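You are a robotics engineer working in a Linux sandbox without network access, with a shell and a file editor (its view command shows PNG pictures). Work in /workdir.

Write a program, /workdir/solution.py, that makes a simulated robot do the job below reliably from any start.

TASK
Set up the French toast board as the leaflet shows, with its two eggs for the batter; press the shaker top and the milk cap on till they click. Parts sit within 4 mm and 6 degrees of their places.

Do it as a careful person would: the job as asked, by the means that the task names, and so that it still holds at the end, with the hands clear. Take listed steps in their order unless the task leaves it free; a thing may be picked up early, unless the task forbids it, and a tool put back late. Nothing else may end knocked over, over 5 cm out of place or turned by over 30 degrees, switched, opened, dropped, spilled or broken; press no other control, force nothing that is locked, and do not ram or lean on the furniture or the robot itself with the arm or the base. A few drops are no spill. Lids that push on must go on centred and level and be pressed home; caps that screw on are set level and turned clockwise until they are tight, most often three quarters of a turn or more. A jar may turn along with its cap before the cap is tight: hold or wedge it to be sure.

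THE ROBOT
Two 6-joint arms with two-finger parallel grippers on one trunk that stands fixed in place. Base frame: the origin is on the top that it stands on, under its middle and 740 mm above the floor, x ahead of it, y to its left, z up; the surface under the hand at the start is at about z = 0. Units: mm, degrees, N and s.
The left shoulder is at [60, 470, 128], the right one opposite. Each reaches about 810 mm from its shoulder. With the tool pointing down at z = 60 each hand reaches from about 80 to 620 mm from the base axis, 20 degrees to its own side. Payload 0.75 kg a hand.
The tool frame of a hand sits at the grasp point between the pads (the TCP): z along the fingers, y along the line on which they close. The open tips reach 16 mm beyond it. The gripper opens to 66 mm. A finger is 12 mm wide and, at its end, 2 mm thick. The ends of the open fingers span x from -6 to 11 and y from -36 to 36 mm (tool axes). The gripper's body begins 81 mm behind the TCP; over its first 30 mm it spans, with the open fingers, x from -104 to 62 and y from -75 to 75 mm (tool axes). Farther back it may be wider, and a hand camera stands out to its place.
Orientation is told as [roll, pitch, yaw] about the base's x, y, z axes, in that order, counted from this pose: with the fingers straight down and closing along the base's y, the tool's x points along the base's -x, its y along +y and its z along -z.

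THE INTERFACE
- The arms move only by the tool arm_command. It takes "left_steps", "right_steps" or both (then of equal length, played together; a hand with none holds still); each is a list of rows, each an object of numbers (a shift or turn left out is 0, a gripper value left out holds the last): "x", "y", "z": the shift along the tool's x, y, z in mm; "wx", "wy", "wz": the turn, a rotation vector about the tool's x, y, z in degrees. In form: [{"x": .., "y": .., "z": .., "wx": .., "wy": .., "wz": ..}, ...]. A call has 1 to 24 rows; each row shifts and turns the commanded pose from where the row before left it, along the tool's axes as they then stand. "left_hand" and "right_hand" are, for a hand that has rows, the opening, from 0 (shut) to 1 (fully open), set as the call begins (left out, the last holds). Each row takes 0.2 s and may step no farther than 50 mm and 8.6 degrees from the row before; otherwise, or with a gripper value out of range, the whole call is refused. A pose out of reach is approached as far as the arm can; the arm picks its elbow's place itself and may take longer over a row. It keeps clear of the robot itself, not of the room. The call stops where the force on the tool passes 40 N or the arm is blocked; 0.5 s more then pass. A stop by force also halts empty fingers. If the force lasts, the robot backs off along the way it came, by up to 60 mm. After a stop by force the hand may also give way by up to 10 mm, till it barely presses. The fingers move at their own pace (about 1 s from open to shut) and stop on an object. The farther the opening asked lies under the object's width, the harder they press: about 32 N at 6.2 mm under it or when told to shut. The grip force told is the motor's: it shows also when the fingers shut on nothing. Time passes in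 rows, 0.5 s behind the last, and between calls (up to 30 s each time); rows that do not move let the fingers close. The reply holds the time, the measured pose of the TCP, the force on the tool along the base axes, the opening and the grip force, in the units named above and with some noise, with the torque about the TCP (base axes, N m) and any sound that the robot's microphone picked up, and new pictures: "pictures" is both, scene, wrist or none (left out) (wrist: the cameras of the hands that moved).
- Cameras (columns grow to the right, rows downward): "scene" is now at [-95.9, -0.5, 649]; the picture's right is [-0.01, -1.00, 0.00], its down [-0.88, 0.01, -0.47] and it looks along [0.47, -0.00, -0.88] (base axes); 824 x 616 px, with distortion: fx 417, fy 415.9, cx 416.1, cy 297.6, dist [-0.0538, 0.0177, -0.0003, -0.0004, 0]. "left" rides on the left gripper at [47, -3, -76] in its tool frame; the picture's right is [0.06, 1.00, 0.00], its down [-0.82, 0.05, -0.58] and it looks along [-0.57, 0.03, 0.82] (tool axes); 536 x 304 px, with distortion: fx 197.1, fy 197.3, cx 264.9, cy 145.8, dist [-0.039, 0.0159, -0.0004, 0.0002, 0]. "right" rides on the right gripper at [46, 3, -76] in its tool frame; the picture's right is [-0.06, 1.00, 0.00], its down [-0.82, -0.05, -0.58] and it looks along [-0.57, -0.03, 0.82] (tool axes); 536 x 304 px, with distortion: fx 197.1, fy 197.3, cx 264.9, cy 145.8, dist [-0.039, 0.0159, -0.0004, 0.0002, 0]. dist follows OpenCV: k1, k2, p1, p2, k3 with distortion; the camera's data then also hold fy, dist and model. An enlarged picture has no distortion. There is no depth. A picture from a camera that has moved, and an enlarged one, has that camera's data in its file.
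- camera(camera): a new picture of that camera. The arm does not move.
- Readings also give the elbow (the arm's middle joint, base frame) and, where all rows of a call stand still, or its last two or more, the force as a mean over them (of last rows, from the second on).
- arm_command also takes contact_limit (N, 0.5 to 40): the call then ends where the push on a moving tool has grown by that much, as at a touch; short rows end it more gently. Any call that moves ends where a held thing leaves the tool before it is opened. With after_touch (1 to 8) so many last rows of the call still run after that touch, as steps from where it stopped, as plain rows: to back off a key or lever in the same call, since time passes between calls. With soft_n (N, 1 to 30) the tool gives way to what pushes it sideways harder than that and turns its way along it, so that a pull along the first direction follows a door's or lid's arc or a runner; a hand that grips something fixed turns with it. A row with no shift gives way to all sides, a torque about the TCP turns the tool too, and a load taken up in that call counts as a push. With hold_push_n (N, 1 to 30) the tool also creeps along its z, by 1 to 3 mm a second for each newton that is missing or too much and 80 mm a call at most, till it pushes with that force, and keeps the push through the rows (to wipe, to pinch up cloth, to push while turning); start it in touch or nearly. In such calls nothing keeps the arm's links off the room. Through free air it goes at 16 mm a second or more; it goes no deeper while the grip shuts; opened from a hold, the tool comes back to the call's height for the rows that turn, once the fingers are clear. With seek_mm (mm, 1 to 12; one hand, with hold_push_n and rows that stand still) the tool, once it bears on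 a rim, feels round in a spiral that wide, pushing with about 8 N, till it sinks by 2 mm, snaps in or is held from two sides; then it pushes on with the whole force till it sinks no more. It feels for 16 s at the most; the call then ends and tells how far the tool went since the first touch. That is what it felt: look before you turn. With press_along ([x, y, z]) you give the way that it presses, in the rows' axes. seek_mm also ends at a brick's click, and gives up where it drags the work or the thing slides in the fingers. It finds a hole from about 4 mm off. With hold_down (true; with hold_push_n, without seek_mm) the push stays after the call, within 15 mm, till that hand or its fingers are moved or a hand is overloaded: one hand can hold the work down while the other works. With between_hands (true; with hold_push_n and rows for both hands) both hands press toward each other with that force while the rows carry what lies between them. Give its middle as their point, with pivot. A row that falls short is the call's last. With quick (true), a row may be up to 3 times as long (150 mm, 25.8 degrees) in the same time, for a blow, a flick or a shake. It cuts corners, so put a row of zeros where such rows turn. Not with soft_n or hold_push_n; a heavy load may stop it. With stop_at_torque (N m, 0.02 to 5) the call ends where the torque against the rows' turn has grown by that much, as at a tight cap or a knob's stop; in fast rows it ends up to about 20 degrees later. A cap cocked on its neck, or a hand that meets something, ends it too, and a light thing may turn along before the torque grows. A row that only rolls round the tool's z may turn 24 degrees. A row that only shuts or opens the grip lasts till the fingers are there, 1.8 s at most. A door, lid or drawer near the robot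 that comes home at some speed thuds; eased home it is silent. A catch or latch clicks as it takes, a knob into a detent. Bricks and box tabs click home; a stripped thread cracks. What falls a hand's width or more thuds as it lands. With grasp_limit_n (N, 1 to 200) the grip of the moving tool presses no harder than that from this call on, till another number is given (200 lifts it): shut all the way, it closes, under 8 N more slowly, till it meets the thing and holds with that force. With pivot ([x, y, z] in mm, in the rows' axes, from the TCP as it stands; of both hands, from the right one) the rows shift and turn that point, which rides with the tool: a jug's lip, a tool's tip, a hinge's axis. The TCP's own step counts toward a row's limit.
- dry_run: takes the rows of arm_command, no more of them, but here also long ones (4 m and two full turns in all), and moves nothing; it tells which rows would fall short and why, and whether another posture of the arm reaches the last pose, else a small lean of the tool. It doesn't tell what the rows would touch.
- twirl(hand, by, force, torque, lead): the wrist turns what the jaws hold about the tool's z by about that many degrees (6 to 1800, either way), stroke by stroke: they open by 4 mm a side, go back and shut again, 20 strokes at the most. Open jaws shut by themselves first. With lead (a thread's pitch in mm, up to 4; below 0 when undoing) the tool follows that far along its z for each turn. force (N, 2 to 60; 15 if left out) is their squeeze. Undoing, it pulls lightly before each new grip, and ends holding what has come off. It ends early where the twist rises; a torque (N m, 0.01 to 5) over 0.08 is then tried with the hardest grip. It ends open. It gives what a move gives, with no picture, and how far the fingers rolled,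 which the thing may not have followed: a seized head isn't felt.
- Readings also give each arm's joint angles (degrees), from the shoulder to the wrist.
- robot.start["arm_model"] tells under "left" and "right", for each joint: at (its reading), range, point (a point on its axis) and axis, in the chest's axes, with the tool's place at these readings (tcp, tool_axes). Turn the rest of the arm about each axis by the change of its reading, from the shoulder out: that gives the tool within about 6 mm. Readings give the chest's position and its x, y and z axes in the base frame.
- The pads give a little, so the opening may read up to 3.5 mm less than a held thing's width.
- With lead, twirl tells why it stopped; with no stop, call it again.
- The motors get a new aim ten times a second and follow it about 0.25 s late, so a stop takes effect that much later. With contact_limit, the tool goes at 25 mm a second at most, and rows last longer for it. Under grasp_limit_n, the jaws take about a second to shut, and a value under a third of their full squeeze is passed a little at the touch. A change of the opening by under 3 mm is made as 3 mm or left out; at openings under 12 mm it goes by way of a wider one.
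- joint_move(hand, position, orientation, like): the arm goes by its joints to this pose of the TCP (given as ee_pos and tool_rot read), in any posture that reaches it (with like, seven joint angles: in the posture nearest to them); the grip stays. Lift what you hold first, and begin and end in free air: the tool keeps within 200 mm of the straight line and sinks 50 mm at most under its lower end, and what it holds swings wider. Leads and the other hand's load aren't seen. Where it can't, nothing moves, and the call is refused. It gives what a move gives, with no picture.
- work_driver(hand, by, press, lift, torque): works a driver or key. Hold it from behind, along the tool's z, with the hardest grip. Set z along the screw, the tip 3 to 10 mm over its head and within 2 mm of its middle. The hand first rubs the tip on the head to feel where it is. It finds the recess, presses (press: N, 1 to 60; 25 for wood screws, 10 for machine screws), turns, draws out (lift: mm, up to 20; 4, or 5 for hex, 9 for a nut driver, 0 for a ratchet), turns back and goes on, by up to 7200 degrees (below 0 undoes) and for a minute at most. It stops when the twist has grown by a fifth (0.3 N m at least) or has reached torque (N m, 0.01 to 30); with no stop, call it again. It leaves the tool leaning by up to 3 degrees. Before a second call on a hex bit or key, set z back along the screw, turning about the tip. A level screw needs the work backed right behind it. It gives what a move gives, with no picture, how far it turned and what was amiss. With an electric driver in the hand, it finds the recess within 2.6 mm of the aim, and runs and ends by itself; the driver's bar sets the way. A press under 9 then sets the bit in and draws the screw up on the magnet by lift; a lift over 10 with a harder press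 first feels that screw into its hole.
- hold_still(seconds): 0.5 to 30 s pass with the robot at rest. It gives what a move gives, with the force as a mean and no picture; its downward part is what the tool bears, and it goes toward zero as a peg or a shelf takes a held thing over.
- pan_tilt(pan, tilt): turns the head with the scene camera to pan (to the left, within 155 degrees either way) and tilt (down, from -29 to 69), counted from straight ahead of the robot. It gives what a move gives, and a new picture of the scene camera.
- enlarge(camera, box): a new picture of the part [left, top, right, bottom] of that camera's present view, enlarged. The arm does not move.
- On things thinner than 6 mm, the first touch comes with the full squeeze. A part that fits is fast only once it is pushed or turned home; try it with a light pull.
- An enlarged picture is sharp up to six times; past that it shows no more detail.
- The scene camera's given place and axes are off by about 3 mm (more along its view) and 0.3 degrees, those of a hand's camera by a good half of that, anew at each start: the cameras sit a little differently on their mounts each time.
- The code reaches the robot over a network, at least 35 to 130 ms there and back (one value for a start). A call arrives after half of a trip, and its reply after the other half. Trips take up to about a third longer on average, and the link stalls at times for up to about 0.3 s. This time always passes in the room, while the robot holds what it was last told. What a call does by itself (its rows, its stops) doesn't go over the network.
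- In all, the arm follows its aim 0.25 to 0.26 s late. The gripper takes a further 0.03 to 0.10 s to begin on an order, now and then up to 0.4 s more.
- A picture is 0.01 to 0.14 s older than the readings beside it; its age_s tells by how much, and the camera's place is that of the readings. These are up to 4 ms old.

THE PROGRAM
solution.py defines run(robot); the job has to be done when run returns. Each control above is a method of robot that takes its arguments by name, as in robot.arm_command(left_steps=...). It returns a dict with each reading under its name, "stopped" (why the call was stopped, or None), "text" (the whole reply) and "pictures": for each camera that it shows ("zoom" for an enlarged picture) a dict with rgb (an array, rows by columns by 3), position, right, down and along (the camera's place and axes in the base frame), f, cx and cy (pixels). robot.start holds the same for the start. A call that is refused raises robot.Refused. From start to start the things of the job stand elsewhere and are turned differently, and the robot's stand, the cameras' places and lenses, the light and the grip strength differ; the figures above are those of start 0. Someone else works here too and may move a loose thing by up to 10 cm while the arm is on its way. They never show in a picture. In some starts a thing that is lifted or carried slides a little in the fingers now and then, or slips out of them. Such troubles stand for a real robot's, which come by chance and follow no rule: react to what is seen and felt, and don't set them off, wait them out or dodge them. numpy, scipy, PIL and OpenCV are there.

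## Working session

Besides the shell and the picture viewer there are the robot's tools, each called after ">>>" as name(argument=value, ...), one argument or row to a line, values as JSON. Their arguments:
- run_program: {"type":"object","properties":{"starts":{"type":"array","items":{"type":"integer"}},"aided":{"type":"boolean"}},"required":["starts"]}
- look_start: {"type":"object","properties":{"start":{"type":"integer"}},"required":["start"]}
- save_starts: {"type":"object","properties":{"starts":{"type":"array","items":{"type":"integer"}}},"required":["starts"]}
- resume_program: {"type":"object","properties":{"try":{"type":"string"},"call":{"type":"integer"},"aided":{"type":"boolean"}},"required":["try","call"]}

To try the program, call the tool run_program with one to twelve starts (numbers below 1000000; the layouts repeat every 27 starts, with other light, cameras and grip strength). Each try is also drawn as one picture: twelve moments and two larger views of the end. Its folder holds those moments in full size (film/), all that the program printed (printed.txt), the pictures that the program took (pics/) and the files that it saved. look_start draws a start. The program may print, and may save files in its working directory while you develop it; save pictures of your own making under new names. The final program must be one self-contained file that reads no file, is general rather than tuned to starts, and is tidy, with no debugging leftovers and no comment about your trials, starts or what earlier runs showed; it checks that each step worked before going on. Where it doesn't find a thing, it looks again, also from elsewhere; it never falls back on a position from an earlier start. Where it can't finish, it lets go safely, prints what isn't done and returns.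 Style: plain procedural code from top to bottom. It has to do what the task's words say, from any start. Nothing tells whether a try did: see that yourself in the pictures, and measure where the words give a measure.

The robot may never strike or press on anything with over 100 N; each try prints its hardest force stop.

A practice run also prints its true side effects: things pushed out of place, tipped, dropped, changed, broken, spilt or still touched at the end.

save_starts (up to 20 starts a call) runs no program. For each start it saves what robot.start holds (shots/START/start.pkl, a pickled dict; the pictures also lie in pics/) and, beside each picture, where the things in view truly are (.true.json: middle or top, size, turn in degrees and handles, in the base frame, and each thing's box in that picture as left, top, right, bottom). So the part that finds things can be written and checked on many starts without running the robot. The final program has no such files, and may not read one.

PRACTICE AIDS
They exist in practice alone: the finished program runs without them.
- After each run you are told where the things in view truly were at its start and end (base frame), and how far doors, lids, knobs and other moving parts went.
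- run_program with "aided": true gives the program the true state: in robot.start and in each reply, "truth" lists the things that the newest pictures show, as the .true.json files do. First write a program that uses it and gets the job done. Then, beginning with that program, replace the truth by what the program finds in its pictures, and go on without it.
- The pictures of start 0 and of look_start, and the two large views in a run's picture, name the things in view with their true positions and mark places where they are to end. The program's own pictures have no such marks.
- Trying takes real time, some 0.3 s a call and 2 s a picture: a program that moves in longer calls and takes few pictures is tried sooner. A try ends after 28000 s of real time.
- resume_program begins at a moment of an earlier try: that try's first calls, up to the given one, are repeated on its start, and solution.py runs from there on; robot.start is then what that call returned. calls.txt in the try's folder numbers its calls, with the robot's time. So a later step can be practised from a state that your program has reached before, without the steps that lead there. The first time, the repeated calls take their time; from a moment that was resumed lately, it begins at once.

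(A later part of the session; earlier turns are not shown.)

```bash
cd /workdir/dev; cat src/1_*.py src/2_*.py src/3_*.py src/4_*.py
```

```text
"""Sets up the French toast board with two soft-jointed arms.

Every thing is known by its shape, which is matched to the edges in the pictures. The hand
cameras also tell how far the arms' readings are off. Each step of the leaflet is planned clear of
everything else, carried out by feel, checked with the scene camera and repeated if it failed.
Units are mm, degrees and N; a pose is a 4 x 4 matrix.
"""
from itertools import product
from types import SimpleNamespace as Record

import cv2
import numpy as np
from scipy.spatial import ConvexHull
from scipy.spatial.transform import Rotation


class Setback(Exception):
    """A move did not go as planned."""


# Geometry

def turn(vector):
    return cv2.Rodrigues(np.radians(np.array(vector, float)))[0]


def turn_of(matrix):
    return Rotation.from_matrix(matrix[:3, :3]).as_rotvec(degrees=True)


def pose(place=(0, 0, 0), rotation=np.eye(3)):
    matrix = np.eye(4)
    matrix[:3, :3], matrix[:3, 3] = rotation, place
    return matrix


def yawed(angle):
    return pose(rotation=turn([0, 0, angle]))


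def raised(frame, height):
    return pose([0, 0, height]) @ frame


def inverse(frame):
    return pose(-frame[:3, 3] @ frame[:3, :3], frame[:3, :3].T)


def apply(frame, points):
    return np.asarray(points, float) @ frame[:3, :3].T + frame[:3, 3]


def unit(vectors):
    return vectors / np.maximum(np.linalg.norm(vectors, axis=-1, keepdims=True), 1e-9)


def tilt(axis):
    return np.degrees(np.arccos(np.clip(axis[2], -1, 1)))


def heading(frame):
    return np.degrees(np.arctan2(frame[1, 0], frame[0, 0]))


def motion(twist, pivot):
    """The rigid motion that shifts the pivot by twist[:3] and turns about it by twist[3:]."""
    rotation = turn(twist[3:])
    return pose(pivot - rotation @ pivot + twist[:3], rotation)


def twist_of(change, pivot):
    return np.r_[apply(change, pivot) - pivot, turn_of(change)]


def between(start, end, shares):
    twist = twist_of(end @ inverse(start), start[:3, 3])
    return [motion(twist * share, start[:3, 3]) @ start for share in shares]


def span(start, end):
    """How far apart two poses are, with a degree counted as 5 mm."""
    return max(np.linalg.norm((end - start)[:3, 3]), 5 * np.linalg.norm(turn_of(inverse(start) @ end)))


def milestones(frames):
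    return np.cumsum([0, *(span(start, end) + 1e-6 for start, end in zip(frames, frames[1:]))])


def eased(steps):
    return (1 - np.cos(np.linspace(0, np.pi, int(steps) + 3)[1:])) / 2


def paced(frames, stride=18):
    """Poses about a stride apart along this line of poses, which start and stop gently."""
    marks = milestones(frames)
    places = np.interp(eased(marks[-1] / stride) * marks[-1], marks, range(len(marks)))
    legs = np.minimum(places.astype(int), len(frames) - 2)
    return [between(frames[leg], frames[leg + 1], [place - leg])[0] for leg, place in zip(legs, places)]


# Shapes, each in its own frame with z up from its foot

def ring(radius, z, at=(0, 0), across=None):
    angles = np.radians(np.arange(0, 360, 6))
    return np.column_stack([at[0] + radius * np.cos(angles),
                            at[1] + (across or radius) * np.sin(angles), z + 0 * angles])


def lathe(*profile, at=(0, 0)):
    return np.vstack([ring(radius, z, at) for radius, z in profile])


def rectangle(a, b, z, at=(0, 0), corner=0):
    angles = np.linspace(0, np.pi / 2, 5 if corner else 1)
    arc = np.column_stack([np.cos(angles), np.sin(angles)]) * corner + [a - corner, b - corner]
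    outline = np.vstack([arc, arc[::-1] * [-1, 1], -arc, arc[::-1] * [1, -1]]) + at
    return np.column_stack([outline, np.full(len(outline), z)])


def box(xs, ys, zs):
    return np.array(list(product(xs, ys, zs)), float)


def labels(radius, half_angle, low, high):
    angles = np.radians(np.linspace(-half_angle, half_angle, 17))
    arc = radius * np.column_stack([np.sin(angles), np.cos(angles), 0 * angles])
    outline = np.vstack([arc + [0, 0, low], arc[::-1] + [0, 0, high]])
    return [outline, outline * [-1, -1, 1]]


def shape(hulls=(), lines=(), blocks=(), hollow=False):
    """Hulls are convex solids whose outline shows, blocks only take up room, lines are edges."""
    solids = []
    for points in blocks if hollow else [*hulls, *blocks]:
        planes = np.unique(ConvexHull(points).equations.round(4), axis=0)
        middle = points.mean(0)
        solids.append(Record(points=points, planes=planes, middle=middle,
                             radius=np.linalg.norm(points - middle, axis=1).max()))
    return Record(hulls=hulls, lines=lines, solids=solids,
                  points=np.vstack([*hulls, *lines, *blocks]))


BOARD_TOP, HOLE_FLOOR, ROW = 30.3, 16, -68
OVALS, EGG_HOLES = [(-95, 45), (95, 45)], [(-165, ROW), (-100, ROW)]
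MILK_HOLE, SQUARE_HOLE, VANILLA_HOLE, TUBE = (-22, ROW), (54, ROW), (118, ROW), (172.2, ROW)
TUBE_TOP = 72
TUB_FOOT = ring(52.3, 3.3, across=38.5)
TUB_RIM = ring(82.2, 66.3 + 11.5 * ring(1, 0)[:, 0] ** 2, across=53.7)
FORK_HEAD = np.array([(0, y, z) for y, z in [
    (2.9, 91), (2.9, 118), (11.7, 132), (11.7, 140), (10.2, 176), (8.5, 176), (7, 140),
    (5.5, 140), (4, 176), (2.3, 176), (0.7, 140)]], float)
FORK_OUTLINE = np.vstack([FORK_HEAD, FORK_HEAD[::-1] * [1, -1, 1]])
SHAKER_LABEL = box((20.8,), (-18, 18), (18.5, 47.9))[[0, 1, 3, 2]]

BOARD = shape(
    lines=[rectangle(200, 110, BOARD_TOP), rectangle(22, 22, BOARD_TOP, SQUARE_HOLE),
           *(ring(59.2, BOARD_TOP, at, 43.8) for at in OVALS),
           *(ring(21.3, BOARD_TOP, at) for at in EGG_HOLES),
           ring(27.5, BOARD_TOP, MILK_HOLE), ring(18.2, BOARD_TOP, VANILLA_HOLE),
           ring(12.2, TUBE_TOP, TUBE), ring(8.6, TUBE_TOP - 1.8, TUBE)],
    blocks=[box((-200, 200), (-110, 110), (0, BOARD_TOP)),
            lathe((12.2, BOARD_TOP), (12.2, TUBE_TOP - 4), at=TUBE)])
TRAY = shape(
    [np.vstack([rectangle(104.3, 154.3, z, corner=12) for z in (0.5, 11)])], hollow=True,
    blocks=[box((-100, 100), (-150, 150), (0, 4)),
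            *(box((s * 99.5, s * 103.5), (-148, 148), (0, 11.4)) for s in (1, -1)),
            *(box((-98, 98), (s * 149.5, s * 153.5), (0, 11.4)) for s in (1, -1))])
TUB = shape([np.vstack([ring(49.3, 0, across=35.5), TUB_FOOT, TUB_RIM])], [TUB_RIM])
EGG = shape([lathe(*((22 * np.sin(a) * (1 + 0.104 * np.cos(a)), 28.5 * (1 - np.cos(a)))
                     for a in np.linspace(0.05, np.pi - 0.05, 21)))])
MILK = shape([lathe((22.5, 0), (26, 3.5), (26, 66.2), (21.4, 78), (16, 92.6)),
              lathe((16, 92.6), (16, 103.4)), lathe((17.5, 103.4), (17.5, 109.2), (16, 110.7))],
             labels(26, 60, 24.3, 56))
SHAKER = shape([np.vstack([rectangle(17, 17, 0), rectangle(20.8, 20.8, 3.8, corner=3.8),
                           rectangle(20.8, 20.8, 63.6, corner=3.8), rectangle(17, 17, 67.4)]),
                lathe((16.9, 67.4), (16.9, 78.5), (16, 79.4))],
               [ring(14.6, 79.4), *(apply(yawed(a), SHAKER_LABEL) for a in range(0, 360, 90))])
VANILLA = shape([lathe((14.4, 0), (17.1, 2.7), (17.1, 56), (14.2, 62), (10.9, 66), (9, 69.4)),
                 lathe((10.9, 74.2), (10.9, 88.3), (10.2, 89))], labels(17.1, 61, 20.2, 45.7))
CAP = shape([lathe((20.5, 0), (20.5, 12.2))], [ring(20.5, 12.2)])
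TOP = shape([lathe((19.7, 0), (19.7, 16.4))], [ring(19.7, 16.4)])
FORK = shape([lathe((4.9, 0), (7.3, 2.8), (7.3, 87.4), (5.3, 91.3))], [FORK_OUTLINE])


def fingers(gap):
    finger = np.vstack([box((-5, 9), (0, 3), (16.5,)), box((-22, 30), (0, 38), (-62, -81))])
    return [(finger + [0, gap / 2, 0]) * [1, side, 1] for side in (1, -1)]


GRIPPER_BODY = [box((-26, 26), (-75, 75), (-111, -81)), box((-104, -26), (-23, 23), (-165, -81)),
                box((26, 62), (-16, 16), (-111, -78)), box((-32, 32), (-38, 38), (-225, -111))]


# Matching shapes to pictures. A body is a pair of a shape and its pose.

def make_view(picture, correction):
    axes = np.column_stack([picture[key] for key in ("right", "down", "along")])
    frame = correction @ pose(picture["position"], Rotation.from_matrix(axes).as_matrix())
    image = cv2.GaussianBlur(picture["rgb"].astype(np.float32) + 25, (0, 0), 0.8)
    slope = (cv2.Sobel(image, -1, 1, 0) + 1j * cv2.Sobel(image, -1, 0, 1)) / (8 * image)
    grain = (slope ** 2).sum(2) / ((np.abs(slope) ** 2).sum(2) + 0.04 ** 2)
    return Record(frame=frame, image=image, size=np.array(image.shape[1::-1]), f=picture["f"],
                  centre=np.array([picture["cx"], picture["cy"]]),
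                  grain=np.dstack([grain.real, grain.imag]).astype(np.float32))


def project(view, points):
    local = (points - view.frame[:3, 3]) @ view.frame[:3, :3]
    return view.centre + view.f * local[..., :2] / np.maximum(local[..., 2:], 1)


def in_picture(view, pixels, margin=3):
    return ((pixels > margin) & (pixels < view.size - 1 - margin)).all(-1)


def sample(image, pixels):
    spots = pixels.reshape(-1, *pixels.shape[-2:]).astype(np.float32)
    values = cv2.remap(image, spots, None, cv2.INTER_LINEAR, borderMode=cv2.BORDER_REPLICATE)
    return values.reshape(pixels.shape[:-1] + image.shape[2:])


def hidden(points, eye, bodies):
    covered = np.zeros(len(points), bool)
    for form, frame in bodies:
        local, origin = apply(inverse(frame), points), apply(inverse(frame), eye)
        rays = unit(local - origin)
        for solid in form.solids:
            miss = np.linalg.norm(np.cross(solid.middle - origin, rays), axis=1)
            near = np.flatnonzero((miss < solid.radius) & ~covered)
            normals, offsets = solid.planes[:, :3], solid.planes[:, 3] + 0.5
            at_point, at_eye = local[near] @ normals.T + offsets, normals @ origin + offsets
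            cut = at_point / (at_point - at_eye + 1e-9)
            enters = np.where(at_point > at_eye, cut, 0).max(1, initial=0)
            leaves = np.where(at_point > at_eye, 1, cut).min(1, initial=1)
            covered[near] = (enters < leaves) & (at_eye > 0).any()
    return covered


def edge_points(view, bodies, others=(), spacing=5):
    """Points on the bodies' edges that the view shows, their normals in it, and which lie on hulls."""
    eye = view.frame[:3, 3]
    loops = [apply(frame, line) for form, frame in bodies for line in form.lines]
    on_lines = sum(map(len, loops))
    for form, frame in bodies:
        for hull in form.hulls:
            points = apply(frame, hull)
            ahead = unit(points.mean(0) - eye)
            side = unit(np.cross(ahead, [0.3, 0.5, 0.8]))
            flat = (points - eye) @ np.column_stack([side, np.cross(ahead, side)])
            flat *= 1000 / np.maximum((points - eye) @ ahead, 1)[:, None]
            loops.append(points[cv2.convexHull(flat.astype(np.float32), returnPoints=False)[:, 0]])
    starts = np.vstack(loops)
    spans = np.vstack([np.roll(loop, -1, 0) for loop in loops]) - starts
    counts = (np.linalg.norm(spans, axis=1) / 3).astype(int) + 1
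    steps = np.repeat(spans / counts[:, None], counts, 0)
    starts = np.repeat(starts, counts, 0) + steps * np.concatenate([*map(np.arange, counts)])[:, None]
    begin, end = project(view, starts), project(view, starts + steps)
    lengths = np.linalg.norm(end - begin, axis=1) * in_picture(view, begin)
    lengths *= (starts - eye) @ view.frame[:3, 2] > 45
    run = np.cumsum(lengths)
    marks = np.arange(spacing / 2, run[-1], spacing)
    k = np.searchsorted(run, marks)
    points = starts[k] + steps[k] * (1 - (run[k] - marks) / lengths[k])[:, None]
    shown = in_picture(view, project(view, points)) & ~hidden(points, eye, [*bodies, *others])
    return points[shown], unit(end - begin)[k][shown, ::-1] * [1, -1], k[shown] >= counts[:on_lines].sum()


def edge_offsets(view, pixels, normals, reach):
    """How far along each normal the likeliest edge of the picture lies, and its contrast."""
    offsets = np.arange(-reach - 1.5, reach + 1.6, 0.5)
    along = np.arange(-2, 3)[:, None, None] * (normals[:, ::-1] * [1, -1])[:, None, None]
    grid = pixels[:, None, None] + along + offsets[:, None] * normals[:, None, None]
    profile = sample(view.image, grid).mean(1)
    profile /= profile.mean(1, keepdims=True)
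    slope, offsets = np.linalg.norm(profile[:, 2:] - profile[:, :-2], axis=2), offsets[2:-2]
    before, peak, after = slope[:, :-2], slope[:, 1:-1], slope[:, 2:]
    worth = (peak >= before) * (peak > after) * np.sqrt(peak) * np.exp(-(offsets / reach) ** 2)
    best = np.arange(len(pixels)), worth.argmax(1)
    before, peak, after = before[best], peak[best], after[best]
    fine = 0.25 * (before - after) / np.minimum(before - 2 * peak + after, -1e-9)
    return offsets[best[1]] + fine * (worth[best] > 0), peak * (worth[best] > 0)


def alignment(grain, pixels, normals):
    """How well the picture's edges at these pixels run across these normals, from -1 to 1."""
    doubled = np.column_stack([normals[:, 0] ** 2 - normals[:, 1] ** 2, 2 * normals.prod(1)])
    return (sample(grain, pixels) * doubled).sum(-1)


def agreement(views, bodies, others):
    """The alignment at each point of the bodies' edges in the views."""
    scores = [np.zeros(0)]
    for view in views:
        points, normals, _ = edge_points(view, bodies, others, 3)
        if len(points):
            scores.append(alignment(view.grain, project(view, points), normals))
    return np.concatenate(scores)


def pixel_rates(view, points, pivot):
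    pixels = project(view, points)
    rates = [project(view, apply(motion(twist, pivot), points)) - pixels for twist in np.eye(6) / 100]
    return pixels, 100 * np.stack(rates, -1)


def rough_match(views, bodies, others, pivot, spread):
    """Tries random motions, ever finer, and gives the one that lays most edges onto edges."""
    sights = []
    for view in views:
        points, normals, _ = edge_points(view, bodies, others)
        if len(points) >= 10:
            few = slice(None, None, len(points) // 150 + 1)
            pixels, rates = pixel_rates(view, points[few], pivot)
            sights.append((view, pixels, normals[few], rates @ spread))
    size = spread.shape[1]
    if not sights:
        return np.zeros(size)
    rates = np.concatenate([sight[3] for sight in sights])
    gains, modes = np.linalg.eigh(np.einsum("nai,naj->ij", rates, rates) / len(rates))
    random = np.random.default_rng(0)
    trials = 1.3 * random.normal(size=(5000, size)) * np.linspace(0, 1, 5000)[:, None] ** 0.2
    for blur in np.geomspace(max(np.sqrt(gains.sum()) / 5, 1.2), 1.2, 4):
        grains = [cv2.GaussianBlur(sight[0].grain, (0, 0), blur) for sight in sights]
        for _ in range(3):
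            score = sum(alignment(grain, pixels + np.einsum("nai,mi->mna", rates, trials), normals).sum(1)
                        for grain, (_, pixels, normals, rates) in zip(grains, sights))
            best = trials[np.argsort(-score * np.exp(-0.01 * (trials ** 2).sum(1)))[:50]]
            strides = np.minimum(0.5 * blur / np.sqrt(np.abs(gains) + 1e-9), 0.4)
            trials = np.vstack([best, np.repeat(best, 16, 0) + random.normal(size=(800, size)) * strides @ modes.T])
    return best[0]


def rarity(normals, chosen):
    """Weights for the chosen edge points by which all directions of edges count alike."""
    return chosen / (15 + (np.abs(normals @ normals[chosen].T) > 0.95).sum(1))


def match(views, bodies, others, pivot, spread):
    """Moves the bodies together till their edges fit the views.

    The motion is the twist spread @ amounts about the pivot, with amounts about 1 in size. Gives
    that motion, the amounts, their covariance, and the shares of all edge points and of those on the
    outlines that were found.
    """
    amounts = rough_match(views, bodies, others, pivot, spread)
    for reach in (5, 3, 2, 2):
        change = motion(spread @ amounts, pivot)
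        parts = []
        for view in views:
            points, normals, outer = edge_points(view, [(form, change @ frame) for form, frame in bodies], others)
            if len(points) >= 10:
                pixels, rates = pixel_rates(view, points, apply(change, pivot))
                parts.append((np.einsum("na,nai->ni", normals, rates) @ spread,
                              *edge_offsets(view, pixels, normals, reach), alignment(view.grain, pixels, normals),
                              rarity(normals, outer >= 0), rarity(normals, outer)))
        if not parts:
            return Record(change=np.eye(4), share=0, outline=0, count=0)
        rates, offsets, contrast, aligned, all_edges, outlines = map(np.concatenate, zip(*parts))
        step = np.zeros(len(amounts))
        for _ in range(4):
            misfit = (offsets - rates @ step) / (reach / 3.5)
            weights = 0.25 * contrast ** 2 / (contrast ** 2 + 0.04 ** 2) / (1 + misfit ** 2) ** 2
            information = rates.T @ (rates * weights[:, None]) + np.eye(len(amounts))
            step = np.linalg.solve(information, rates.T @ (weights * offsets) - amounts)
        amounts = amounts + step
    found = (np.abs(offsets - rates @ step) < 1.2) & (aligned > 0.1)
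    return Record(change=motion(spread @ amounts, pivot), amounts=amounts, covariance=np.linalg.inv(information),
                  share=found @ all_edges / all_edges.sum(), outline=found @ outlines / max(outlines.sum(), 1),
                  count=len(found))


# The kinds of things, and the ways a hand can hold them

DOWN = np.diag([-1.0, 1.0, -1.0])

# Bounds on log(red / green), log(blue / green) and log(green), less those of the table
WOOD = [(-0.1, 0.3), (-0.55, 0.15), (-0.6, 0.4)]
COOL = [(-9, -0.1), (-9, 9), (-9, 9)]
SLATE = [(-0.48, -0.13), (0.12, 0.5), (-1.1, -0.05)]
GREEN = [(-9, -0.5), (-9, -0.1), (-9, 9)]
RED = [(0.6, 9), (-9, 9), (-9, 9)]
BLUE = [(-9, -0.55), (0.55, 9), (-9, 9)]
BROWN = [(0.2, 0.7), (-0.8, 0), (-1.6, -0.2)]
WHITE = [(-0.28, 0.02), (0.03, 0.36), (-0.45, 9)]
BLACK = [(-0.4, 0.2), (-0.1, 0.5), (-9, -0.6)]
STEEL = [(-0.3, 0.03), (0.04, 0.38), (-1.1, 0.9)]


def grips_at(site, slants, below):
    """Tool poses that close along the site's y, with the fingertips this far along its z."""
    grips = []
    for slant, roll in product(slants, (0, 180)):
        angle = np.radians(abs(slant))
        pad = [2, 0, 16.5 - (below - 7 * np.sin(angle)) / np.cos(angle)]
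        grips.append(site @ pose(rotation=turn([0, slant, 0]) @ turn([0, 0, roll])) @ inverse(pose(pad)))
    return grips


def round_grips(height, below, slants=(0, 12, 22, 32, 42, 54)):
    return [grip for angle in range(0, 360, 15)
            for grip in grips_at(pose([0, 0, height], turn([0, 0, angle]) @ DOWN), slants, below)]


def side_grips(height, below, slants, step=15):
    """Grips from the side of an upright thing, leaning toward its head."""
    return [grip for angle in range(0, 360, step)
            for grip in grips_at(pose([0, 0, height], turn([0, 0, angle]) @ turn([0, 90, 0])), slants, below)]


def rim_grips():
    grips = []
    for k in (*range(7, 24, 2), *range(37, 54, 2)):
        across = unit(np.cross(TUB_RIM[k + 1] - TUB_RIM[k - 1], TUB_RIM[k] - TUB_FOOT[k]))
        down = unit(across * across[2] - [0, 0, 1])
        site = pose(TUB_RIM[k] + 12 * down, np.column_stack([np.cross(across, down), across, down]))
        grips += grips_at(site, (-45, -30, -15, 0, 15, 30, 45), 11)
    return grips


def axis(*heights):
    return box((-2, 2), (-2, 2), heights)


def kind(form, colours, period, holds=(), squeeze=200, spins=True, rests=((0, 0),), falls=()):
    """Colours are pairs of a colour and points that show it; the middle of the first is the mark.
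    The thing looks the same after a turn by its period (0: any turn), and spins if it fits its place
    at any turn. Holds are pairs of a width and grips, the best first. Rests are pairs of a tilt and a
    height over the ground at which it is laid out, falls further tilts that it may have after a slip."""
    return Record(form=form, colours=colours, mark=colours[0][1].mean(0), period=period, holds=holds,
                  squeeze=squeeze, spins=spins, rests=rests, falls=falls)


def resting(sort, lean, yaw):
    """The pose, so tilted and turned, with the mark over the origin and the lowest point at z = 0."""
    frame = pose(rotation=turn([0, 0, yaw]) @ turn([0, lean, 0])) @ pose(-sort.mark)
    return raised(frame, -apply(frame, sort.form.points)[:, 2].min())


def along_tray(out):
    sides, ends = box((-104 - out, 104 + out), range(-135, 136, 45), (2,)), box(range(-80, 81, 40), (-154 - out, 154 + out), (2,))
    return np.vstack([sides, ends])


KINDS = {
    "board": kind(BOARD, [(WOOD, axis(30))], 360),
    "tray": kind(TRAY, [(SLATE, box((-85, 0, 85), range(-135, 136, 54), (4,))), (COOL, along_tray(-12)),
                        (WOOD, along_tray(14))], 180),
    "tub": kind(TUB, [(GREEN, ring(50, 35, across=32)[::5])], 180, [(2, rim_grips())], spins=False),
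    "vanilla": kind(VANILLA, [(RED, axis(80, 86))], 180, [(22, round_grips(82, 10))]),
    "cap": kind(CAP, [(BLUE, ring(12, 8)[::10])], 0, [(41, round_grips(10, 8)), (41, round_grips(11, 2.3))]),
    "shaker": kind(SHAKER, [(BROWN, axis(62, 72, 78))], 90, [(34, round_grips(76, 6.5))], spins=False),
    "milk": kind(MILK, [(WHITE, axis(75, 90, 105))], 180, [(35, round_grips(106, 12))]),
    "egg": kind(EGG, [(WHITE, ring(8, 32)[::10])], 0, [(44, round_grips(26, 8.5))], squeeze=9,
                falls=(25, 50, 75, 100, 125)),
    "fork": kind(FORK, [(BLACK, axis(9, 27, 45, 63, 81)), (WHITE, box((0,), (-1, 1), (105, 120, 128, 135)))], 180,
                 [(2.5, [grip for angle in (90, 270) for grip in grips_at(pose([0, 0, 166], turn([0, 0, angle]) @ DOWN),
                                                                          (0, 12, 22, 32), 12)]),
                  *((14.6, side_grips(56, below, (52, 45, 38, 28, 15))) for below in (8.5, 5.8))],
                 rests=((90, 6.7), (90, 0))),
    "top": kind(TOP, [(STEEL, ring(12, 14)[::10])], 0, [(39.4, round_grips(12, 8.5)), (39.4, round_grips(14, 4.5))]),
}
```

```bash
cd /workdir/dev; cat src/5_*.py src/6_*.py
```

```text
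# The arms. Joints are waist, shoulder, elbow, forearm roll, wrist pitch and wrist roll.

LIMITS = np.array([[-170, 170], [-95, 66], [24, 165], [-165, 165], [12, 120], [-168, 168]])
DEAD_BAND = np.array([0.19, 0.36, 0.28, 0.08, 0.08, 0.24])
STIFFNESS = np.array([43, 265, 227, 10, 37, 10]) * 1000.0  # N mm per radian
# Spread of the joints' offsets, the arm's stand and the camera's mount, and its growth per look
ERROR_SPREAD = np.array([1.5, 0.8, 0.8, 3, 2, 2, 4, 4, 1, 0.1, 0.1, 0.4, 1.2, 1.2, 1.2, 0.2, 0.2, 0.2])
ERROR_DRIFT = np.array([0.05, 0.08, 0.08, 0.1, 0.1, 0.1, 0.4, 0.4, 0.4, *[0] * 9])
STAND = shape(blocks=[lathe((112, 0), (112, 24)), lathe((68, 0), (68, 165))])
UPPER_ARM = shape(blocks=[box((-22, 22), (-30, 30), (120, 320)), box((-22, 85), (-35, 35), (275, 325))])
FOREARM = shape(blocks=[box((-25, 25), (-30, 30), (0, 320))])


def make_arm(name, side, park):
    return Record(name=name, side=side, shoulder=np.array([60, 470 * side, 128]), park=pose(park, DOWN),
                  errors=np.zeros(18), covariance=np.diag(ERROR_SPREAD ** 2), way=np.zeros(6),
                  sag=np.array([0, -0.7, -0.6, 0, 0, 0]), held=None)


def links(arm, joints):
    """The frames of upper arm, forearm and tool at these joint readings."""
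    upper = pose(arm.shoulder, turn([0, 0, -arm.side * joints[0]]) @ turn([0, joints[1], 0]))
    fore = upper @ pose([59.55, 0, 300], turn([0, joints[2], 0]))
    wrist = turn([0, 0, -arm.side * joints[3]]) @ turn([0, joints[4], 0]) @ turn([0, 0, -arm.side * joints[5]])
    return upper, fore, fore @ pose([0, 0, 300], wrist) @ pose([0, 0, 199.7])


def solve(arm, tool):
    """The joint readings at which the tool reads as this pose, or the nearest to it."""
    x, y, z = tool[:3, 3] - 199.7 * tool[:3, 2] - arm.shoulder
    bend = np.arccos(np.clip((x * x + y * y + z * z - 305.85 ** 2 - 300 ** 2) / (600 * 305.85), -1, 1))
    lean = np.arctan2(np.hypot(x, y), z) - np.arctan2(300 * np.sin(bend), 305.85 + 300 * np.cos(bend))
    waist, lean, bend = np.degrees([np.arctan2(y, x), lean, bend])
    wrist = (turn([0, 0, waist]) @ turn([0, lean + bend, 0])).T @ tool[:3, :3]
    forearm, roll = np.degrees(np.arctan2([wrist[1, 2], wrist[2, 1]], [wrist[0, 2], -wrist[2, 0]]))
    return np.array([-arm.side * waist, lean - 11.23, bend + 11.23,
                     -arm.side * forearm, tilt(wrist[:, 2]), -arm.side * roll])


def true_tool(arm, joints, errors):
    return motion(errors[6:12], arm.shoulder) @ links(arm, joints + errors[:6])[2]


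def tool_pose(arm):
    return true_tool(arm, arm.joints, arm.errors)


def joints_for(arm, tool):
    """The joint readings at which the tool truly has this pose."""
    return solve(arm, inverse(motion(arm.errors[6:12], arm.shoulder)) @ tool) - arm.errors[:6]


def camera_correction(arm, errors):
    mount = motion(errors[12:], np.array([47, 0, -76]))
    return true_tool(arm, arm.joints, errors) @ mount @ inverse(links(arm, arm.joints)[2])


def arm_bodies(arm):
    upper, fore, _ = links(arm, arm.joints + arm.errors[:6])
    return [(STAND, pose(arm.shoulder * [1, 1, 0])), (UPPER_ARM, upper), (FOREARM, fore),
            (shape(blocks=fingers(arm.gap) + GRIPPER_BODY), tool_pose(arm))]


def read(job, reply):
    for arm in job.arms:
        rotation = Rotation.from_euler("xyz", reply[f"{arm.name}_tool_rot"], degrees=True).as_matrix()
        arm.joints = solve(arm, pose(reply[f"{arm.name}_ee_pos"], rotation @ DOWN))
        arm.gap = reply[f"{arm.name}_finger_gap"]
    job.clicks += any(sound in str(reply.get("heard")) for sound in ("click", "snap"))
    return reply


def aim_for(arm, joints, before):
    """The command that brings the joints here, allowing for their sag and friction."""
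    arm.way = np.where(np.abs(joints - before) > 0.02, np.sign(joints - before), arm.way)
    return np.maximum(joints + arm.sag + DEAD_BAND * arm.way, LIMITS[:, 0] - 8)


def arrive(job, arm, aim, reply, gain=1):
    """Takes in the reply to a move, and this share of the miss as sag."""
    read(job, reply)
    arm.aim = arm.joints + arm.sag if reply["stopped"] else aim
    if arm.held is not None and ("left the tool" in str(reply["stopped"]) or arm.gap < arm.least_gap):
        arm.held = None
        raise Setback(f"the {arm.name} hand has lost its hold")
    if reply["stopped"]:
        raise Setback(f"the {arm.name} arm was stopped: {reply['stopped']}")
    arm.sag = arm.sag + gain * (aim - arm.joints - DEAD_BAND * arm.way - arm.sag)
    return reply


def swing(job, arm, joints):
    """Goes by the joints."""
    aim = aim_for(arm, joints, arm.joints)
    tool = links(arm, aim)[2]
    angles = Rotation.from_matrix(tool[:3, :3] @ DOWN).as_euler("xyz", degrees=True)
    arrive(job, arm, aim, job.robot.joint_move(hand=arm.name, position=tool[:3, 3].tolist(),
                                               orientation=angles.tolist(), like=np.insert(aim, 2, 0).tolist()))


def rows_through(arm, aims):
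    """The rows that take the command through these joint angles."""
    tools, rows = [links(arm, aim)[2] for aim in (arm.aim, *aims)], []
    for start, end in zip(tools, tools[1:]):
        rows.append(dict(zip(("x", "y", "z", "wx", "wy", "wz"), twist_of(inverse(start) @ end, np.zeros(3)).tolist())))
    return rows


def follow(job, arm, path, gain=1, **options):
    """Leads the tool through these true poses."""
    path = list(path)
    while path:
        aims, before = [arm.aim], arm.joints
        while path and len(aims) < 20:
            joints = joints_for(arm, path.pop(0))
            aim, before = aim_for(arm, joints, before), joints
            pieces = int(span(links(arm, aims[-1])[2], links(arm, aim)[2]) / 40) + 1
            aims += list(np.linspace(aims[-1], aim, pieces + 1)[1:])
        reply = job.robot.arm_command(**{f"{arm.name}_steps": rows_through(arm, aims[1:])}, **options)
        arrive(job, arm, aim, reply, gain)
    return reply


def in_reach(job, arm, tool):
    """Asks the robot whether the arm can swing to above this pose and go down to it."""
    above, *below = (joints_for(arm, raised(tool, height)) for height in (50, 25, -1))
    rows = rows_through(arm, [*np.linspace(arm.aim, above, 14)[1:], *below])
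    return "fall short" not in job.robot.dry_run(**{f"{arm.name}_steps": rows})["text"]


def glide(job, arm, tool, stride=18, **options):
    return follow(job, arm, paced([tool_pose(arm), tool], stride), **options)


def settle(job, arm, tool, tolerance):
    for _ in range(6):
        miss = twist_of(tool @ inverse(tool_pose(arm)), tool[:3, 3])
        if np.linalg.norm(miss[:3]) < tolerance and np.linalg.norm(miss[3:]) < 1:
            return
        follow(job, arm, between(tool_pose(arm), tool, (0.5, 1)), 0.6)


def park(job, arm):
    swing(job, arm, joints_for(arm, arm.park))


def set_fingers(job, arm, gap, squeeze=200):
    return read(job, job.robot.arm_command(**{f"{arm.name}_steps": [{}] * 7, f"{arm.name}_hand": gap / 66},
                                           grasp_limit_n=squeeze))


# Finding things. A thing whose place isn't known has the pose None.

REGIONS = [box((40, 600), ys, (0, 60)) for ys in ((100, 620), (-320, 320), (-620, -100))]


def body(thing):
    return thing.kind.form, thing.pose


def known_bodies(job, but=None):
    return [body(thing) for thing in job.things if thing.pose is not None and thing is not but]


def robot_bodies(job):
    return [part for arm in job.arms for part in arm_bodies(arm)]


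def scene_view(job, points):
    """An enlarged view of the scene camera that takes in these points."""
    whole = job.whole
    local = (points - whole["position"]) @ np.column_stack([whole["right"], whole["down"], whole["along"]])
    flat = local[:, :2] / local[:, 2:]
    flat *= 1 + whole["dist"][0] * (flat ** 2).sum(1, keepdims=True)
    pixels, size = flat * whole["f"] + [whole["cx"], whole["cy"]], np.array(whole["rgb"].shape[1::-1])
    half = size * np.clip(((np.ptp(pixels, axis=0) + 24) / size).max(), 1 / 6, 1) / 2
    middle = np.clip((pixels.min(0) + pixels.max(0)) / 2, half, size - half)
    reply = job.robot.enlarge(camera="scene", box=[int(x) for x in (*middle - half, *middle + half)])
    return make_view(reply["pictures"]["zoom"], job.level)


def close_view(job, thing, frame):
    return scene_view(job, apply(frame, thing.kind.form.points))


def hand_view(job, arm, but=None):
    """The view of the hand's camera. Where it sees the known things corrects the arm's errors."""
    read(job, job.robot.hold_still(seconds=0.5))
    picture = job.robot.enlarge(camera=arm.name, box=[48, 0, 488, 250])["pictures"]["zoom"]
    correction, pivot = camera_correction(arm, arm.errors), tool_pose(arm)[:3, 3]
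    view = make_view(picture, correction)
    rates = np.column_stack([twist_of(correction @ inverse(camera_correction(arm, arm.errors + nudge)), pivot)
                             for nudge in np.eye(18) / 100]) * 100
    root = np.linalg.cholesky(arm.covariance + np.diag(ERROR_DRIFT ** 2))
    others = arm_bodies(arm)[3:]
    if arm.held is not None or but is not None and but.pose is not None:
        others.append((but.kind.form, but.pose if arm.held is None else tool_pose(arm) @ arm.held))
    fit = match([view], known_bodies(job, but), others, pivot, rates @ root)
    if fit.share > 0.5 and fit.count > 40:
        arm.errors = arm.errors + root @ fit.amounts
        arm.covariance = root @ fit.covariance @ root.T
        view.frame = camera_correction(arm, arm.errors) @ inverse(correction) @ view.frame
    return view


def fit_thing(job, thing, guess, views, shift, lift, lean, spin):
    """The pose that fits the views, within about these mm and degrees of the guess, and how well.
    Trust is the milder measure, for a thing that is expected there: bare metal may not show."""
    fit = match(views, [(thing.kind.form, guess)], known_bodies(job, thing) + robot_bodies(job),
                apply(guess, thing.kind.mark), np.diag([shift, shift, lift, lean, lean, spin]))
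    share, outline = (fit.share, fit.outline) if fit.count >= 20 else (0, 0)
    return Record(pose=fit.change @ guess, share=share, trust=max(share, outline - 0.1))


def best_turned(job, thing, frame, views):
    others = known_bodies(job, thing) + robot_bodies(job)
    return max((frame @ yawed(angle) for angle in range(0, thing.kind.period or 1, 3)),
               key=lambda turned: agreement(views, [(thing.kind.form, turned)], others).sum())


def table_tone(views):
    grid = box(range(80, 520, 10), range(-560, 560, 10), (0,))
    colours = np.vstack([sample(view.image, project(view, grid))[in_picture(view, project(view, grid))]
                         for view in views])
    reddest = colours[:, 0] > np.percentile(colours[:, 0], 60)
    return np.log(np.median(colours[reddest], axis=0) - 10)


def has_colour(values, table, colour):
    tone = (np.log(values - 10) - table) @ np.array([[1, 0, 0], [-1, -1, 1], [0, 1, 0]])
    low, high = np.transpose(colour)
    return ((tone > low) & (tone < high)).all(-1)


def colour_shares(view, table, sort, frame, shifts):
    """For each shift of a thing from this pose, the share of its colours that the view shows."""
    return np.mean([has_colour(sample(view.image, project(view, apply(frame, points) + shifts[:, None])),
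                               table, colour).mean(1) for colour, points in sort.colours], axis=0)


def free_spots(job, sort, step):
    """Points of a grid on the table, the trays and the board, where a thing of this kind may be."""
    grid = box(np.arange(-20, 640, step), np.arange(-640, 640, step), (0,))
    ground = relief([body(thing) for thing in job.things if thing.pose is not None and not thing.kind.holds])
    if not sort.holds:
        return grid[height_at(cv2.dilate(ground, np.ones((50, 50))), grid) == 0]
    grid[:, 2] = height_at(ground, grid)
    return grid[height_at(relief(known_bodies(job)), grid) <= grid[:, 2]]


def guesses(job, sort, rests, view, table):
    """Poses at which the view shows the colours and outline of this kind, with scores and handicaps."""
    eye, size = view.frame[:3, 3], np.ptp(sort.form.points, axis=0).max()
    step, turn_step = (3, 1000 / size if size > 150 else 15) if sort.holds else (8, 3)
    stride = step * view.f / (1.15 * eye[2])
    coloured = has_colour(view.image, table, sort.colours[0][0]).astype(np.float32)
    coloured = cv2.blur(coloured, (int((4 if sort.holds else 20) * stride) + 1,) * 2)
    grain = cv2.GaussianBlur(view.grain, (0, 0), stride / 2.5)
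    grid, found = free_spots(job, sort, step), []
    for lean, foot in rests:
        rise = foot + apply(resting(sort, lean, 0), sort.mark)[2]
        handicap = 0.12 * ((lean, foot) != rests[0])
        spots = grid + [0, 0, rise]
        pixels = project(view, spots)
        columns, rows = np.clip(pixels.round().astype(int), 0, view.size - 1).T
        spots = spots[in_picture(view, pixels, 5 * stride) & (coloured[rows, columns] > 0.2)]
        if sort.holds:
            spots = spots[~hidden(spots, eye, known_bodies(job) + robot_bodies(job))]
        patches = spots[:, :2] // (40 * step) @ [1000, 1]
        for patch in np.unique(patches):
            group = spots[patches == patch]
            middle, trials = group.mean(0), []
            for yaw in np.arange(0, 360 if lean % 180 else sort.period or 1, turn_step):
                frame = pose(middle + [0, 0, foot - rise]) @ resting(sort, lean, yaw)
                shares = colour_shares(view, table, sort, frame, group - middle)
                shifts, shares = (group - middle)[shares > 0.4], shares[shares > 0.4]
                if not len(shifts):
                    continue
                points, normals, _ = edge_points(view, [(sort.form, frame)], (), 2 * stride)
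                if len(points) >= 10:
                    scores = alignment(grain, project(view, points + shifts[:, None]), normals).sum(1)
                    scores = scores / (len(points) + 5) + shares / 2
                    trials.append((scores.max() - handicap, pose(shifts[scores.argmax()]) @ frame, handicap))
            found += sorted(trials, key=lambda trial: -trial[0])[:1]
    return found


def refine(job, thing, guess, views, lean):
    """Fits the thing to close views, at whatever turn about its own axis."""
    lift, spin = (1.5 + lean / 3, 6) if thing.kind.holds else (0.3, 1.5)
    fit = fit_thing(job, thing, guess, views, 4, lift, lean, spin)
    if fit.trust < 0.25:
        return fit
    guess = best_turned(job, thing, fit.pose, views) if thing.kind.holds else fit.pose
    return fit_thing(job, thing, guess, views, 2.5, lift / 2, lean, spin / 2)


def search(job, thing, views, from_scene):
    """Looks for the thing in the views, and checks the likeliest places more closely."""
    sort, table = thing.kind, table_tone(views)
    rests = [*sort.rests, *((lean, 0) for lean in sort.falls if thing.lean > 1)]
    found = sorted((guess for view in views for guess in guesses(job, sort, rests, view, table)), key=lambda guess: -guess[0])
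    best, tried = 0.55 if sort.holds else 0.3, []
    for _, guess, handicap in found:
        if best > 0.85 - 0.04 * len(tried) or len(tried) == 7:
            break
        if any((np.abs(guess - other)[:3] < [0.3, 0.3, 0.3, 5]).all() for other in tried):
            continue
        tried.append(guess)
        close = [close_view(job, thing, guess), *(thing.glimpses if from_scene else views)]
        fit = refine(job, thing, guess, close, thing.lean)
        best_view = close[0] if from_scene else views[0]
        shown, whole = (len(agreement([best_view], [(sort.form, fit.pose)], others))
                        for others in (known_bodies(job, thing) + robot_bodies(job), ()))
        colours = colour_shares(best_view, table, sort, fit.pose, np.zeros((1, 3)))[0]
        worth = fit.share + (colours - 0.8) * len(sort.colours) / 3 - handicap / 2
        if shown > 0.4 * whole and worth > best:
            best, thing.pose = worth, fit.pose


def level_by_board(job, views):
    """Corrects the scene camera so that the board lies flat on the table."""
    board = job.board
    seen = fit_thing(job, board, board.pose, [close_view(job, board, board.pose)], 3, 3, 0.4, 1).pose
    board.pose = pose([*seen[:2, 3], 0]) @ yawed(heading(seen))
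    job.level = board.pose @ inverse(seen) @ job.level
    for view in views:
        view.frame = board.pose @ inverse(seen) @ view.frame


def likeness(job, thing, views):
    """How well the views agree with the thing's pose: 1 if they don't show it, 0 if it has none."""
    if thing.pose is None:
        return 0
    scores = agreement(views, [body(thing)], known_bodies(job, thing) + robot_bodies(job))
    return scores.mean() if len(scores) > 20 else 1


def recheck(job, thing, views):
    """If the thing has moved, fits it anew at its seat or near where it was, or else forgets its pose."""
    before, like = thing.pose, likeness(job, thing, views)
    sure, possible = (0.55, 0.3) if thing.kind.holds else (0.7, 0.7)
    for guess, lean in ((seat_pose(thing) if thing.tried else None, 1), (before, thing.lean)):
        if guess is not None and like < sure:
            fit = refine(job, thing, guess, [close_view(job, thing, guess), *thing.glimpses], lean)
            thing.pose = fit.pose
            if fit.trust > 0.6 and likeness(job, thing, views) > possible:
                thing.lean = lean
                return
    thing.pose = before if like > possible else None


def survey(job):
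    """Checks with the scene camera that all things are where they were, and finds those that aren't."""
    views = [scene_view(job, region) for region in REGIONS]
    for things in ([job.board], job.trays, job.parts, job.trays):
        for thing in things:
            recheck(job, thing, views)
        for thing in sorted(things, key=lambda thing: list(KINDS).index(thing.name)):
            if thing.pose is None:
                search(job, thing, views, True)
                if thing is job.board and thing.pose is not None:
                    level_by_board(job, views)
            thing.glimpses = []


def seat_pose(thing):
    return None if thing.base.pose is None else thing.base.pose @ thing.seat
```

```bash
cd /workdir/dev; cat src/7_*.py
```

```text
# Keeping clear. The room is a map of heights, and hands come and go from above.

CELL, CORNER, MAP_SIZE = 2.5, np.array([-400, -900]), np.array([520, 720])
MARGINS = (2.5, 7.5, 15)
MAST = shape(blocks=[lathe((48, 0), (48, 45), at=(45, 0)), box((-200, 75), (-32, 32), (0, 900))])
# The arms stay out of the room behind the board, where the leaflet leans, and beside the right arm
BEHIND = shape(blocks=[np.vstack([box((0, 350), (-270, 270), (0,)), box((160, 350), (-270, 270), (280,))])])
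BESIDE = shape(blocks=[box((-390, 880), (-890, -597), (0, 900))])


def cells(points):
    return np.clip(np.round((points[..., :2] - CORNER) / CELL).astype(int), 0, MAP_SIZE - 1)


def height_at(heights, points):
    return heights[tuple(np.moveaxis(cells(points), -1, 0))]


def relief(bodies):
    heights = np.zeros(MAP_SIZE, np.float32)
    for form, frame in bodies:
        for line in form.lines:
            points = apply(frame, line)
            np.maximum.at(heights, tuple(cells(points).T), points[:, 2])
        for solid in form.solids:
            corners = cells(apply(frame, solid.points))
            window = tuple(slice(low, high + 1) for low, high in zip(corners.min(0), corners.max(0)))
            spots = np.moveaxis(np.mgrid[window], 0, -1) * CELL + CORNER
            planes = solid.planes @ inverse(frame)
            upward = planes[:, 2] > 0
            levels = -(spots @ planes[:, :2].T + planes[:, 3]) / np.where(upward, planes[:, 2] + 1e-6, planes[:, 2] - 1e-6)
            top, bottom = levels[..., upward].min(-1), levels[..., ~upward].max(-1)
            heights[window] = np.maximum(heights[window], np.where(top > bottom, top, 0))
    return heights


def widened(heights):
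    sizes = [2 * round(margin / CELL) + 1 for margin in MARGINS]
    return [cv2.dilate(heights, cv2.getStructuringElement(cv2.MORPH_ELLIPSE, (size, size))) for size in sizes]


def with_bodies(maps, bodies):
    return np.maximum(maps, widened(relief(bodies)))


def obstacles(job, but=None):
    """Height maps of all but this thing, widened by each of the margins."""
    corners = np.zeros((1, 3)) if job.board.pose is None else apply(job.board.pose, BOARD.lines[0])
    behind = pose([max(corners[:, 0].max() + 20, 490), corners[:, 1].mean(), 0])
    fixed = [(MAST, np.eye(4)), (BESIDE, np.eye(4)), (BEHIND, behind)]
    unseen = [(part.kind.form, seat_pose(part)) for part in job.parts
              if part.tried and part.pose is None and part is not but and part.base.pose is not None]
    return widened(relief(known_bodies(job, but) + fixed + unseen + [arm_bodies(arm)[0] for arm in job.arms]))


def wire(solids, spacing):
    """Points spread over the edges of these convex sets of points."""
    points = []
    for corners in solids:
        for a, b, _ in corners[ConvexHull(corners).simplices][:, [[0, 1, 2], [1, 2, 0], [2, 0, 1]]].reshape(-1, 3, 3):
            points.append(np.linspace(a, b, int(np.linalg.norm(b - a) / spacing * 2) + 2))
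    points = np.vstack(points)
    return points[np.unique(points // spacing, axis=0, return_index=True)[1]]


BODY_WIRE = wire(GRIPPER_BODY, 10)
LINK_WIRES = [wire([solid.points for solid in link.solids], 25) for link in (UPPER_ARM, FOREARM)]


def hand_wire(*gaps):
    """Points on the fingers at these openings."""
    solids = [finger for gap in gaps for finger in fingers(gap)]
    return np.vstack([*solids, wire(solids, 4)])


def within_limits(joints):
    return ((joints > LIMITS[:, 0]) & (joints < LIMITS[:, 1])).all()


def room_at(arm, joints, cloud, maps, above):
    """By how many of the margins the arm keeps clear, with the cloud this far above things."""
    if not within_limits(joints):
        return 0
    upper, fore, _ = links(arm, joints + arm.errors[:6])
    tool = true_tool(arm, joints, arm.errors)
    points = np.vstack([apply(tool, cloud) - [0, 0, above], apply(tool, BODY_WIRE) - [0, 0, above + 5],
                        apply(upper, LINK_WIRES[0]), apply(fore, LINK_WIRES[1])])
    at = tuple(cells(points).T)
    return sum((heights[at] < points[:, 2]).all() for heights in maps)


def strain(arm, tool, cloud, maps):
    """How awkward it is to come straight down to this tool pose; infinite if it can't be done."""
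    joints = joints_for(arm, tool)
    room = room_at(arm, joints, cloud, maps, 0.5)
    if not room or joints[2] < 32 or not room_at(arm, joints_for(arm, raised(tool, 60)), cloud, maps, 0.5):
        return np.inf
    spare = np.minimum(joints - LIMITS[:, 0], LIMITS[:, 1] - joints)
    return (tilt(-tool[:3, 2]) / 40) ** 2 + (3, 1, 0)[room - 1] + np.exp(-spare / 15).sum() * 2


def can_swing(arm, tool, cloud, maps, above):
    """Whether the way by the joints between this pose and the park is clear, at first by so much."""
    first, last = joints_for(arm, tool), joints_for(arm, arm.park)
    return all(room_at(arm, first + share * (last - first), cloud, maps, min(above + 300 * share, 25)) >= 2
               for share in np.linspace(0, 1, 30) ** 1.5)


def way_in(arm, tool, cloud, maps):
    """A pose above this one to which the arm can swing from its park, or None."""
    tools = (raised(tool, height) for height in range(50, 220, 20))
    return next((tool for tool in tools if can_swing(arm, tool, cloud, maps, 25)), None)


def way_out(arm, tool, cloud, maps, bodies):
    """The poses by which the open hand leaves these bodies, so that it can swing to its park, or None."""
    crowded = with_bodies(maps, bodies)
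    for back, above in product((tool @ pose([0, 0, -40]), raised(tool, 30)), (25, 5)):
        if all(room_at(arm, joints_for(arm, step), cloud, maps, 0) for step in between(tool, back, (0.3, 0.6, 1))):
            for height in range(20, 200, 20):
                if can_swing(arm, raised(back, height), cloud, crowded, above):
                    return [back, raised(back, height)]
    return None


def level_ways(arm, start, end, may_tumble):
    """Lines of poses from start to end: straight, bowed to either side, and by the joints."""
    shares = np.linspace(0, 1, 36)
    line, side = between(start, end, shares), unit(np.cross([0, 0, 1], (end - start)[:3, 3]))
    ways = [line]
    for bow, phases in product((40, -40, 90, -90, 160, -160), (shares, shares ** 2, (1 - shares) ** 2)):
        ways.append([pose(side * bow * np.sin(np.pi * phase)) @ tool for phase, tool in zip(phases, line)])
    if may_tumble:
        path = np.linspace(*(joints_for(arm, raised(tool, 40)) for tool in (start, end)), len(shares))
        ways.append([raised(true_tool(arm, joints, arm.errors), -40) for joints in path])
    return ways


def lifted(way, cloud, maps):
    """The line of poses, raised no more than it takes for the hand and its load to pass over things."""
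    points = np.array([apply(tool, np.vstack([cloud, BODY_WIRE])) for tool in way])
    marks = milestones(way)
    near, wide = ((height_at(heights, points) + 16 - points[..., 2]).max(1) for heights in maps[1:])
    needs = np.maximum(np.where(np.minimum(marks, marks[-1] - marks) < 25, near, wide), 20)
    lifts = (needs - 0.8 * np.maximum(np.abs(marks - marks[:, None]) - 15, 0)).max(1)
    return [raised(tool, lift) for tool, lift in zip(way, lifts)]


def way_across(arm, start, end, cloud, maps, may_tumble):
    """A clear path for the loaded tool from above the start to above the end, or None. It keeps low."""
    def exposure(way):
        frames = [start, *way, end]
        return np.diff(milestones(frames)) @ [(apply(tool, cloud)[:, 2].min() + 20) ** 2 for tool in frames[1:]]

    for way in sorted((lifted(way, cloud, maps) for way in level_ways(arm, start, end, may_tumble)), key=exposure):
        joints = np.array([joints_for(arm, tool) for tool in way])
        if np.abs(np.diff(joints, axis=0)).max() < 25 and all(room_at(arm, angles, cloud, maps, 10) >= 2 for angles in joints):
            return [way[0], *paced(way)]
    return None


def move_options(job, thing, origin, seat, grips, cloud, maps):
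    """The arms, grips and turns at the seat that can be had, the easiest and best turned first."""
    sort, options = thing.kind, []
    for arm in job.arms:
        strains = {}
        for grip in grips:
            start = origin @ grip
            first = strain(arm, start, cloud, maps) + 4 * sum(span(start, tool) < 100 for tool in thing.failures)
            for yaw in range(0, 360, 15 if sort.spins else sort.period) if first < np.inf else ():
                end = seat @ yawed(yaw) @ grip
                key = (end.round(1) + 0).tobytes()
                if key not in strains:
                    strains[key] = strain(arm, end, cloud, maps)
                wrong = min(yaw % sort.period, -yaw % sort.period) if sort.period else 0
                swept = np.abs(joints_for(arm, end) - joints_for(arm, start))[3:].max()
                options.append((first + strains[key] + swept / 100 + 8 * (wrong > 0) + wrong / 5, arm, grip, yaw))
    return [option[1:] for option in sorted(options, key=lambda option: option[0]) if option[0] < np.inf]


def tipped(job, seat, shift, depth, lean):
    """A square foot over this seat, leaning on one corner, which is so far shifted and sunk into the hole."""
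    way = job.board.pose[:3, :3] @ [1, -1, 0]
    twist = [*(shift * way[:2]), BOARD_TOP - HOLE_FLOOR - depth, *(lean * unit(np.cross([0, 0, 1], way)))]
    return motion(np.array(twist), seat[:3, 3] + 20.8 * way) @ seat


def in_place(frame, seat):
    """Whether a thing with this pose sits on this seat, however it is turned about its own axis."""
    offset = inverse(seat) @ frame
    return np.linalg.norm(offset[:2, 3]) < 3.7 and abs(offset[2, 3]) < 4 and tilt(offset[:3, 2]) < 6


def plan_move(job, thing, origin, seat, final=True):
    """The arm, grip and ways that bring the thing from this pose to this seat, or None."""
    form, maps = thing.kind.form, obstacles(job, thing)
    crowded = with_bodies(maps, [(form, origin)])
    load = wire([solid.points for solid in form.solids] + [form.points], 8)
    tips = final and thing.name == "shaker"
    for (width, grips), spare in product(thing.kind.holds, (22, 11)):
        gap = min(max(width, 10) + spare, 66)
        cloud, comes, tries = hand_wire(gap, (gap + width) / 2, width), {}, 0
        for arm, grip, yaw in move_options(job, thing, origin, seat, grips, cloud, maps):
            start, goal, key = origin @ grip, seat @ yawed(yaw), (arm.name, id(grip))
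            if key not in comes:
                comes[key] = way_in(arm, start, cloud, crowded) if in_reach(job, arm, start) else None
            if comes[key] is None or tips and strain(arm, tipped(job, goal, 0, 3, 12) @ grip, cloud, maps) == np.inf:
                continue
            if in_place(origin, seat):
                across = paced([raised(start, 2), raised(goal @ grip, 2)])
                across *= all(room_at(arm, joints_for(arm, tool), cloud, maps, 0) for tool in across)
            else:
                loaded = np.vstack([hand_wire(width), apply(inverse(grip), load)])
                across = way_across(arm, start, goal @ grip, loaded, maps, tilt(origin[:3, 2]) > 45)
            if across and way_out(arm, goal @ grip, cloud, maps, [(form, goal)]) and in_reach(job, arm, goal @ grip):
                return Record(arm=arm, grip=grip, width=width, gap=gap, origin=origin, goal=goal, come=comes[key],
                              across=across, tips=tips, entry=thing.entry if final else 8)
            tries += 1
            if tries == 60:
                break
    return None


def plan_relay(job, thing, seat):
    """A move to a free spot on the table from where the thing can be brought to this seat, or None."""
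    sort, origin = thing.kind, thing.pose
    lean = sort.rests[0][0]
    heights = obstacles(job, thing)[-1]
    spots = [pose(spot) @ resting(sort, lean, yaw) for spot in box(range(140, 470, 40), range(-200, 201, 40), (0,))
             for yaw in (range(0, 360, 45) if lean else (heading(seat),))]
    spots = [spot for spot in spots if not height_at(heights, apply(spot, sort.form.points)).any()]
    for spot in sorted(spots, key=lambda spot: np.linalg.norm(apply(spot, sort.mark) - [250, 0, 0]))[:40]:
        onward = plan_move(job, thing, spot, seat)
        plan = onward and plan_move(job, thing, origin, spot, False)
        if plan:
            return plan
    return None


def plan_press(job, lid):
    """The arm and the pose in the lid's frame at which its shut fingers bear on the lid, or None."""
    maps, cloud = obstacles(job, lid), hand_wire(0)
    options = [(strain(arm, lid.pose @ grip, cloud, maps), arm, grip)
               for arm in job.arms for grip in round_grips(lid.kind.form.points[:, 2].max(), 0)]
    for cost, arm, grip in sorted(options, key=lambda option: option[0]):
        come = way_in(arm, lid.pose @ grip, cloud, maps) if cost < np.inf else None
        if come is not None and in_reach(job, arm, lid.pose @ grip):
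            return Record(arm=arm, grip=grip, come=come)
    return None
```

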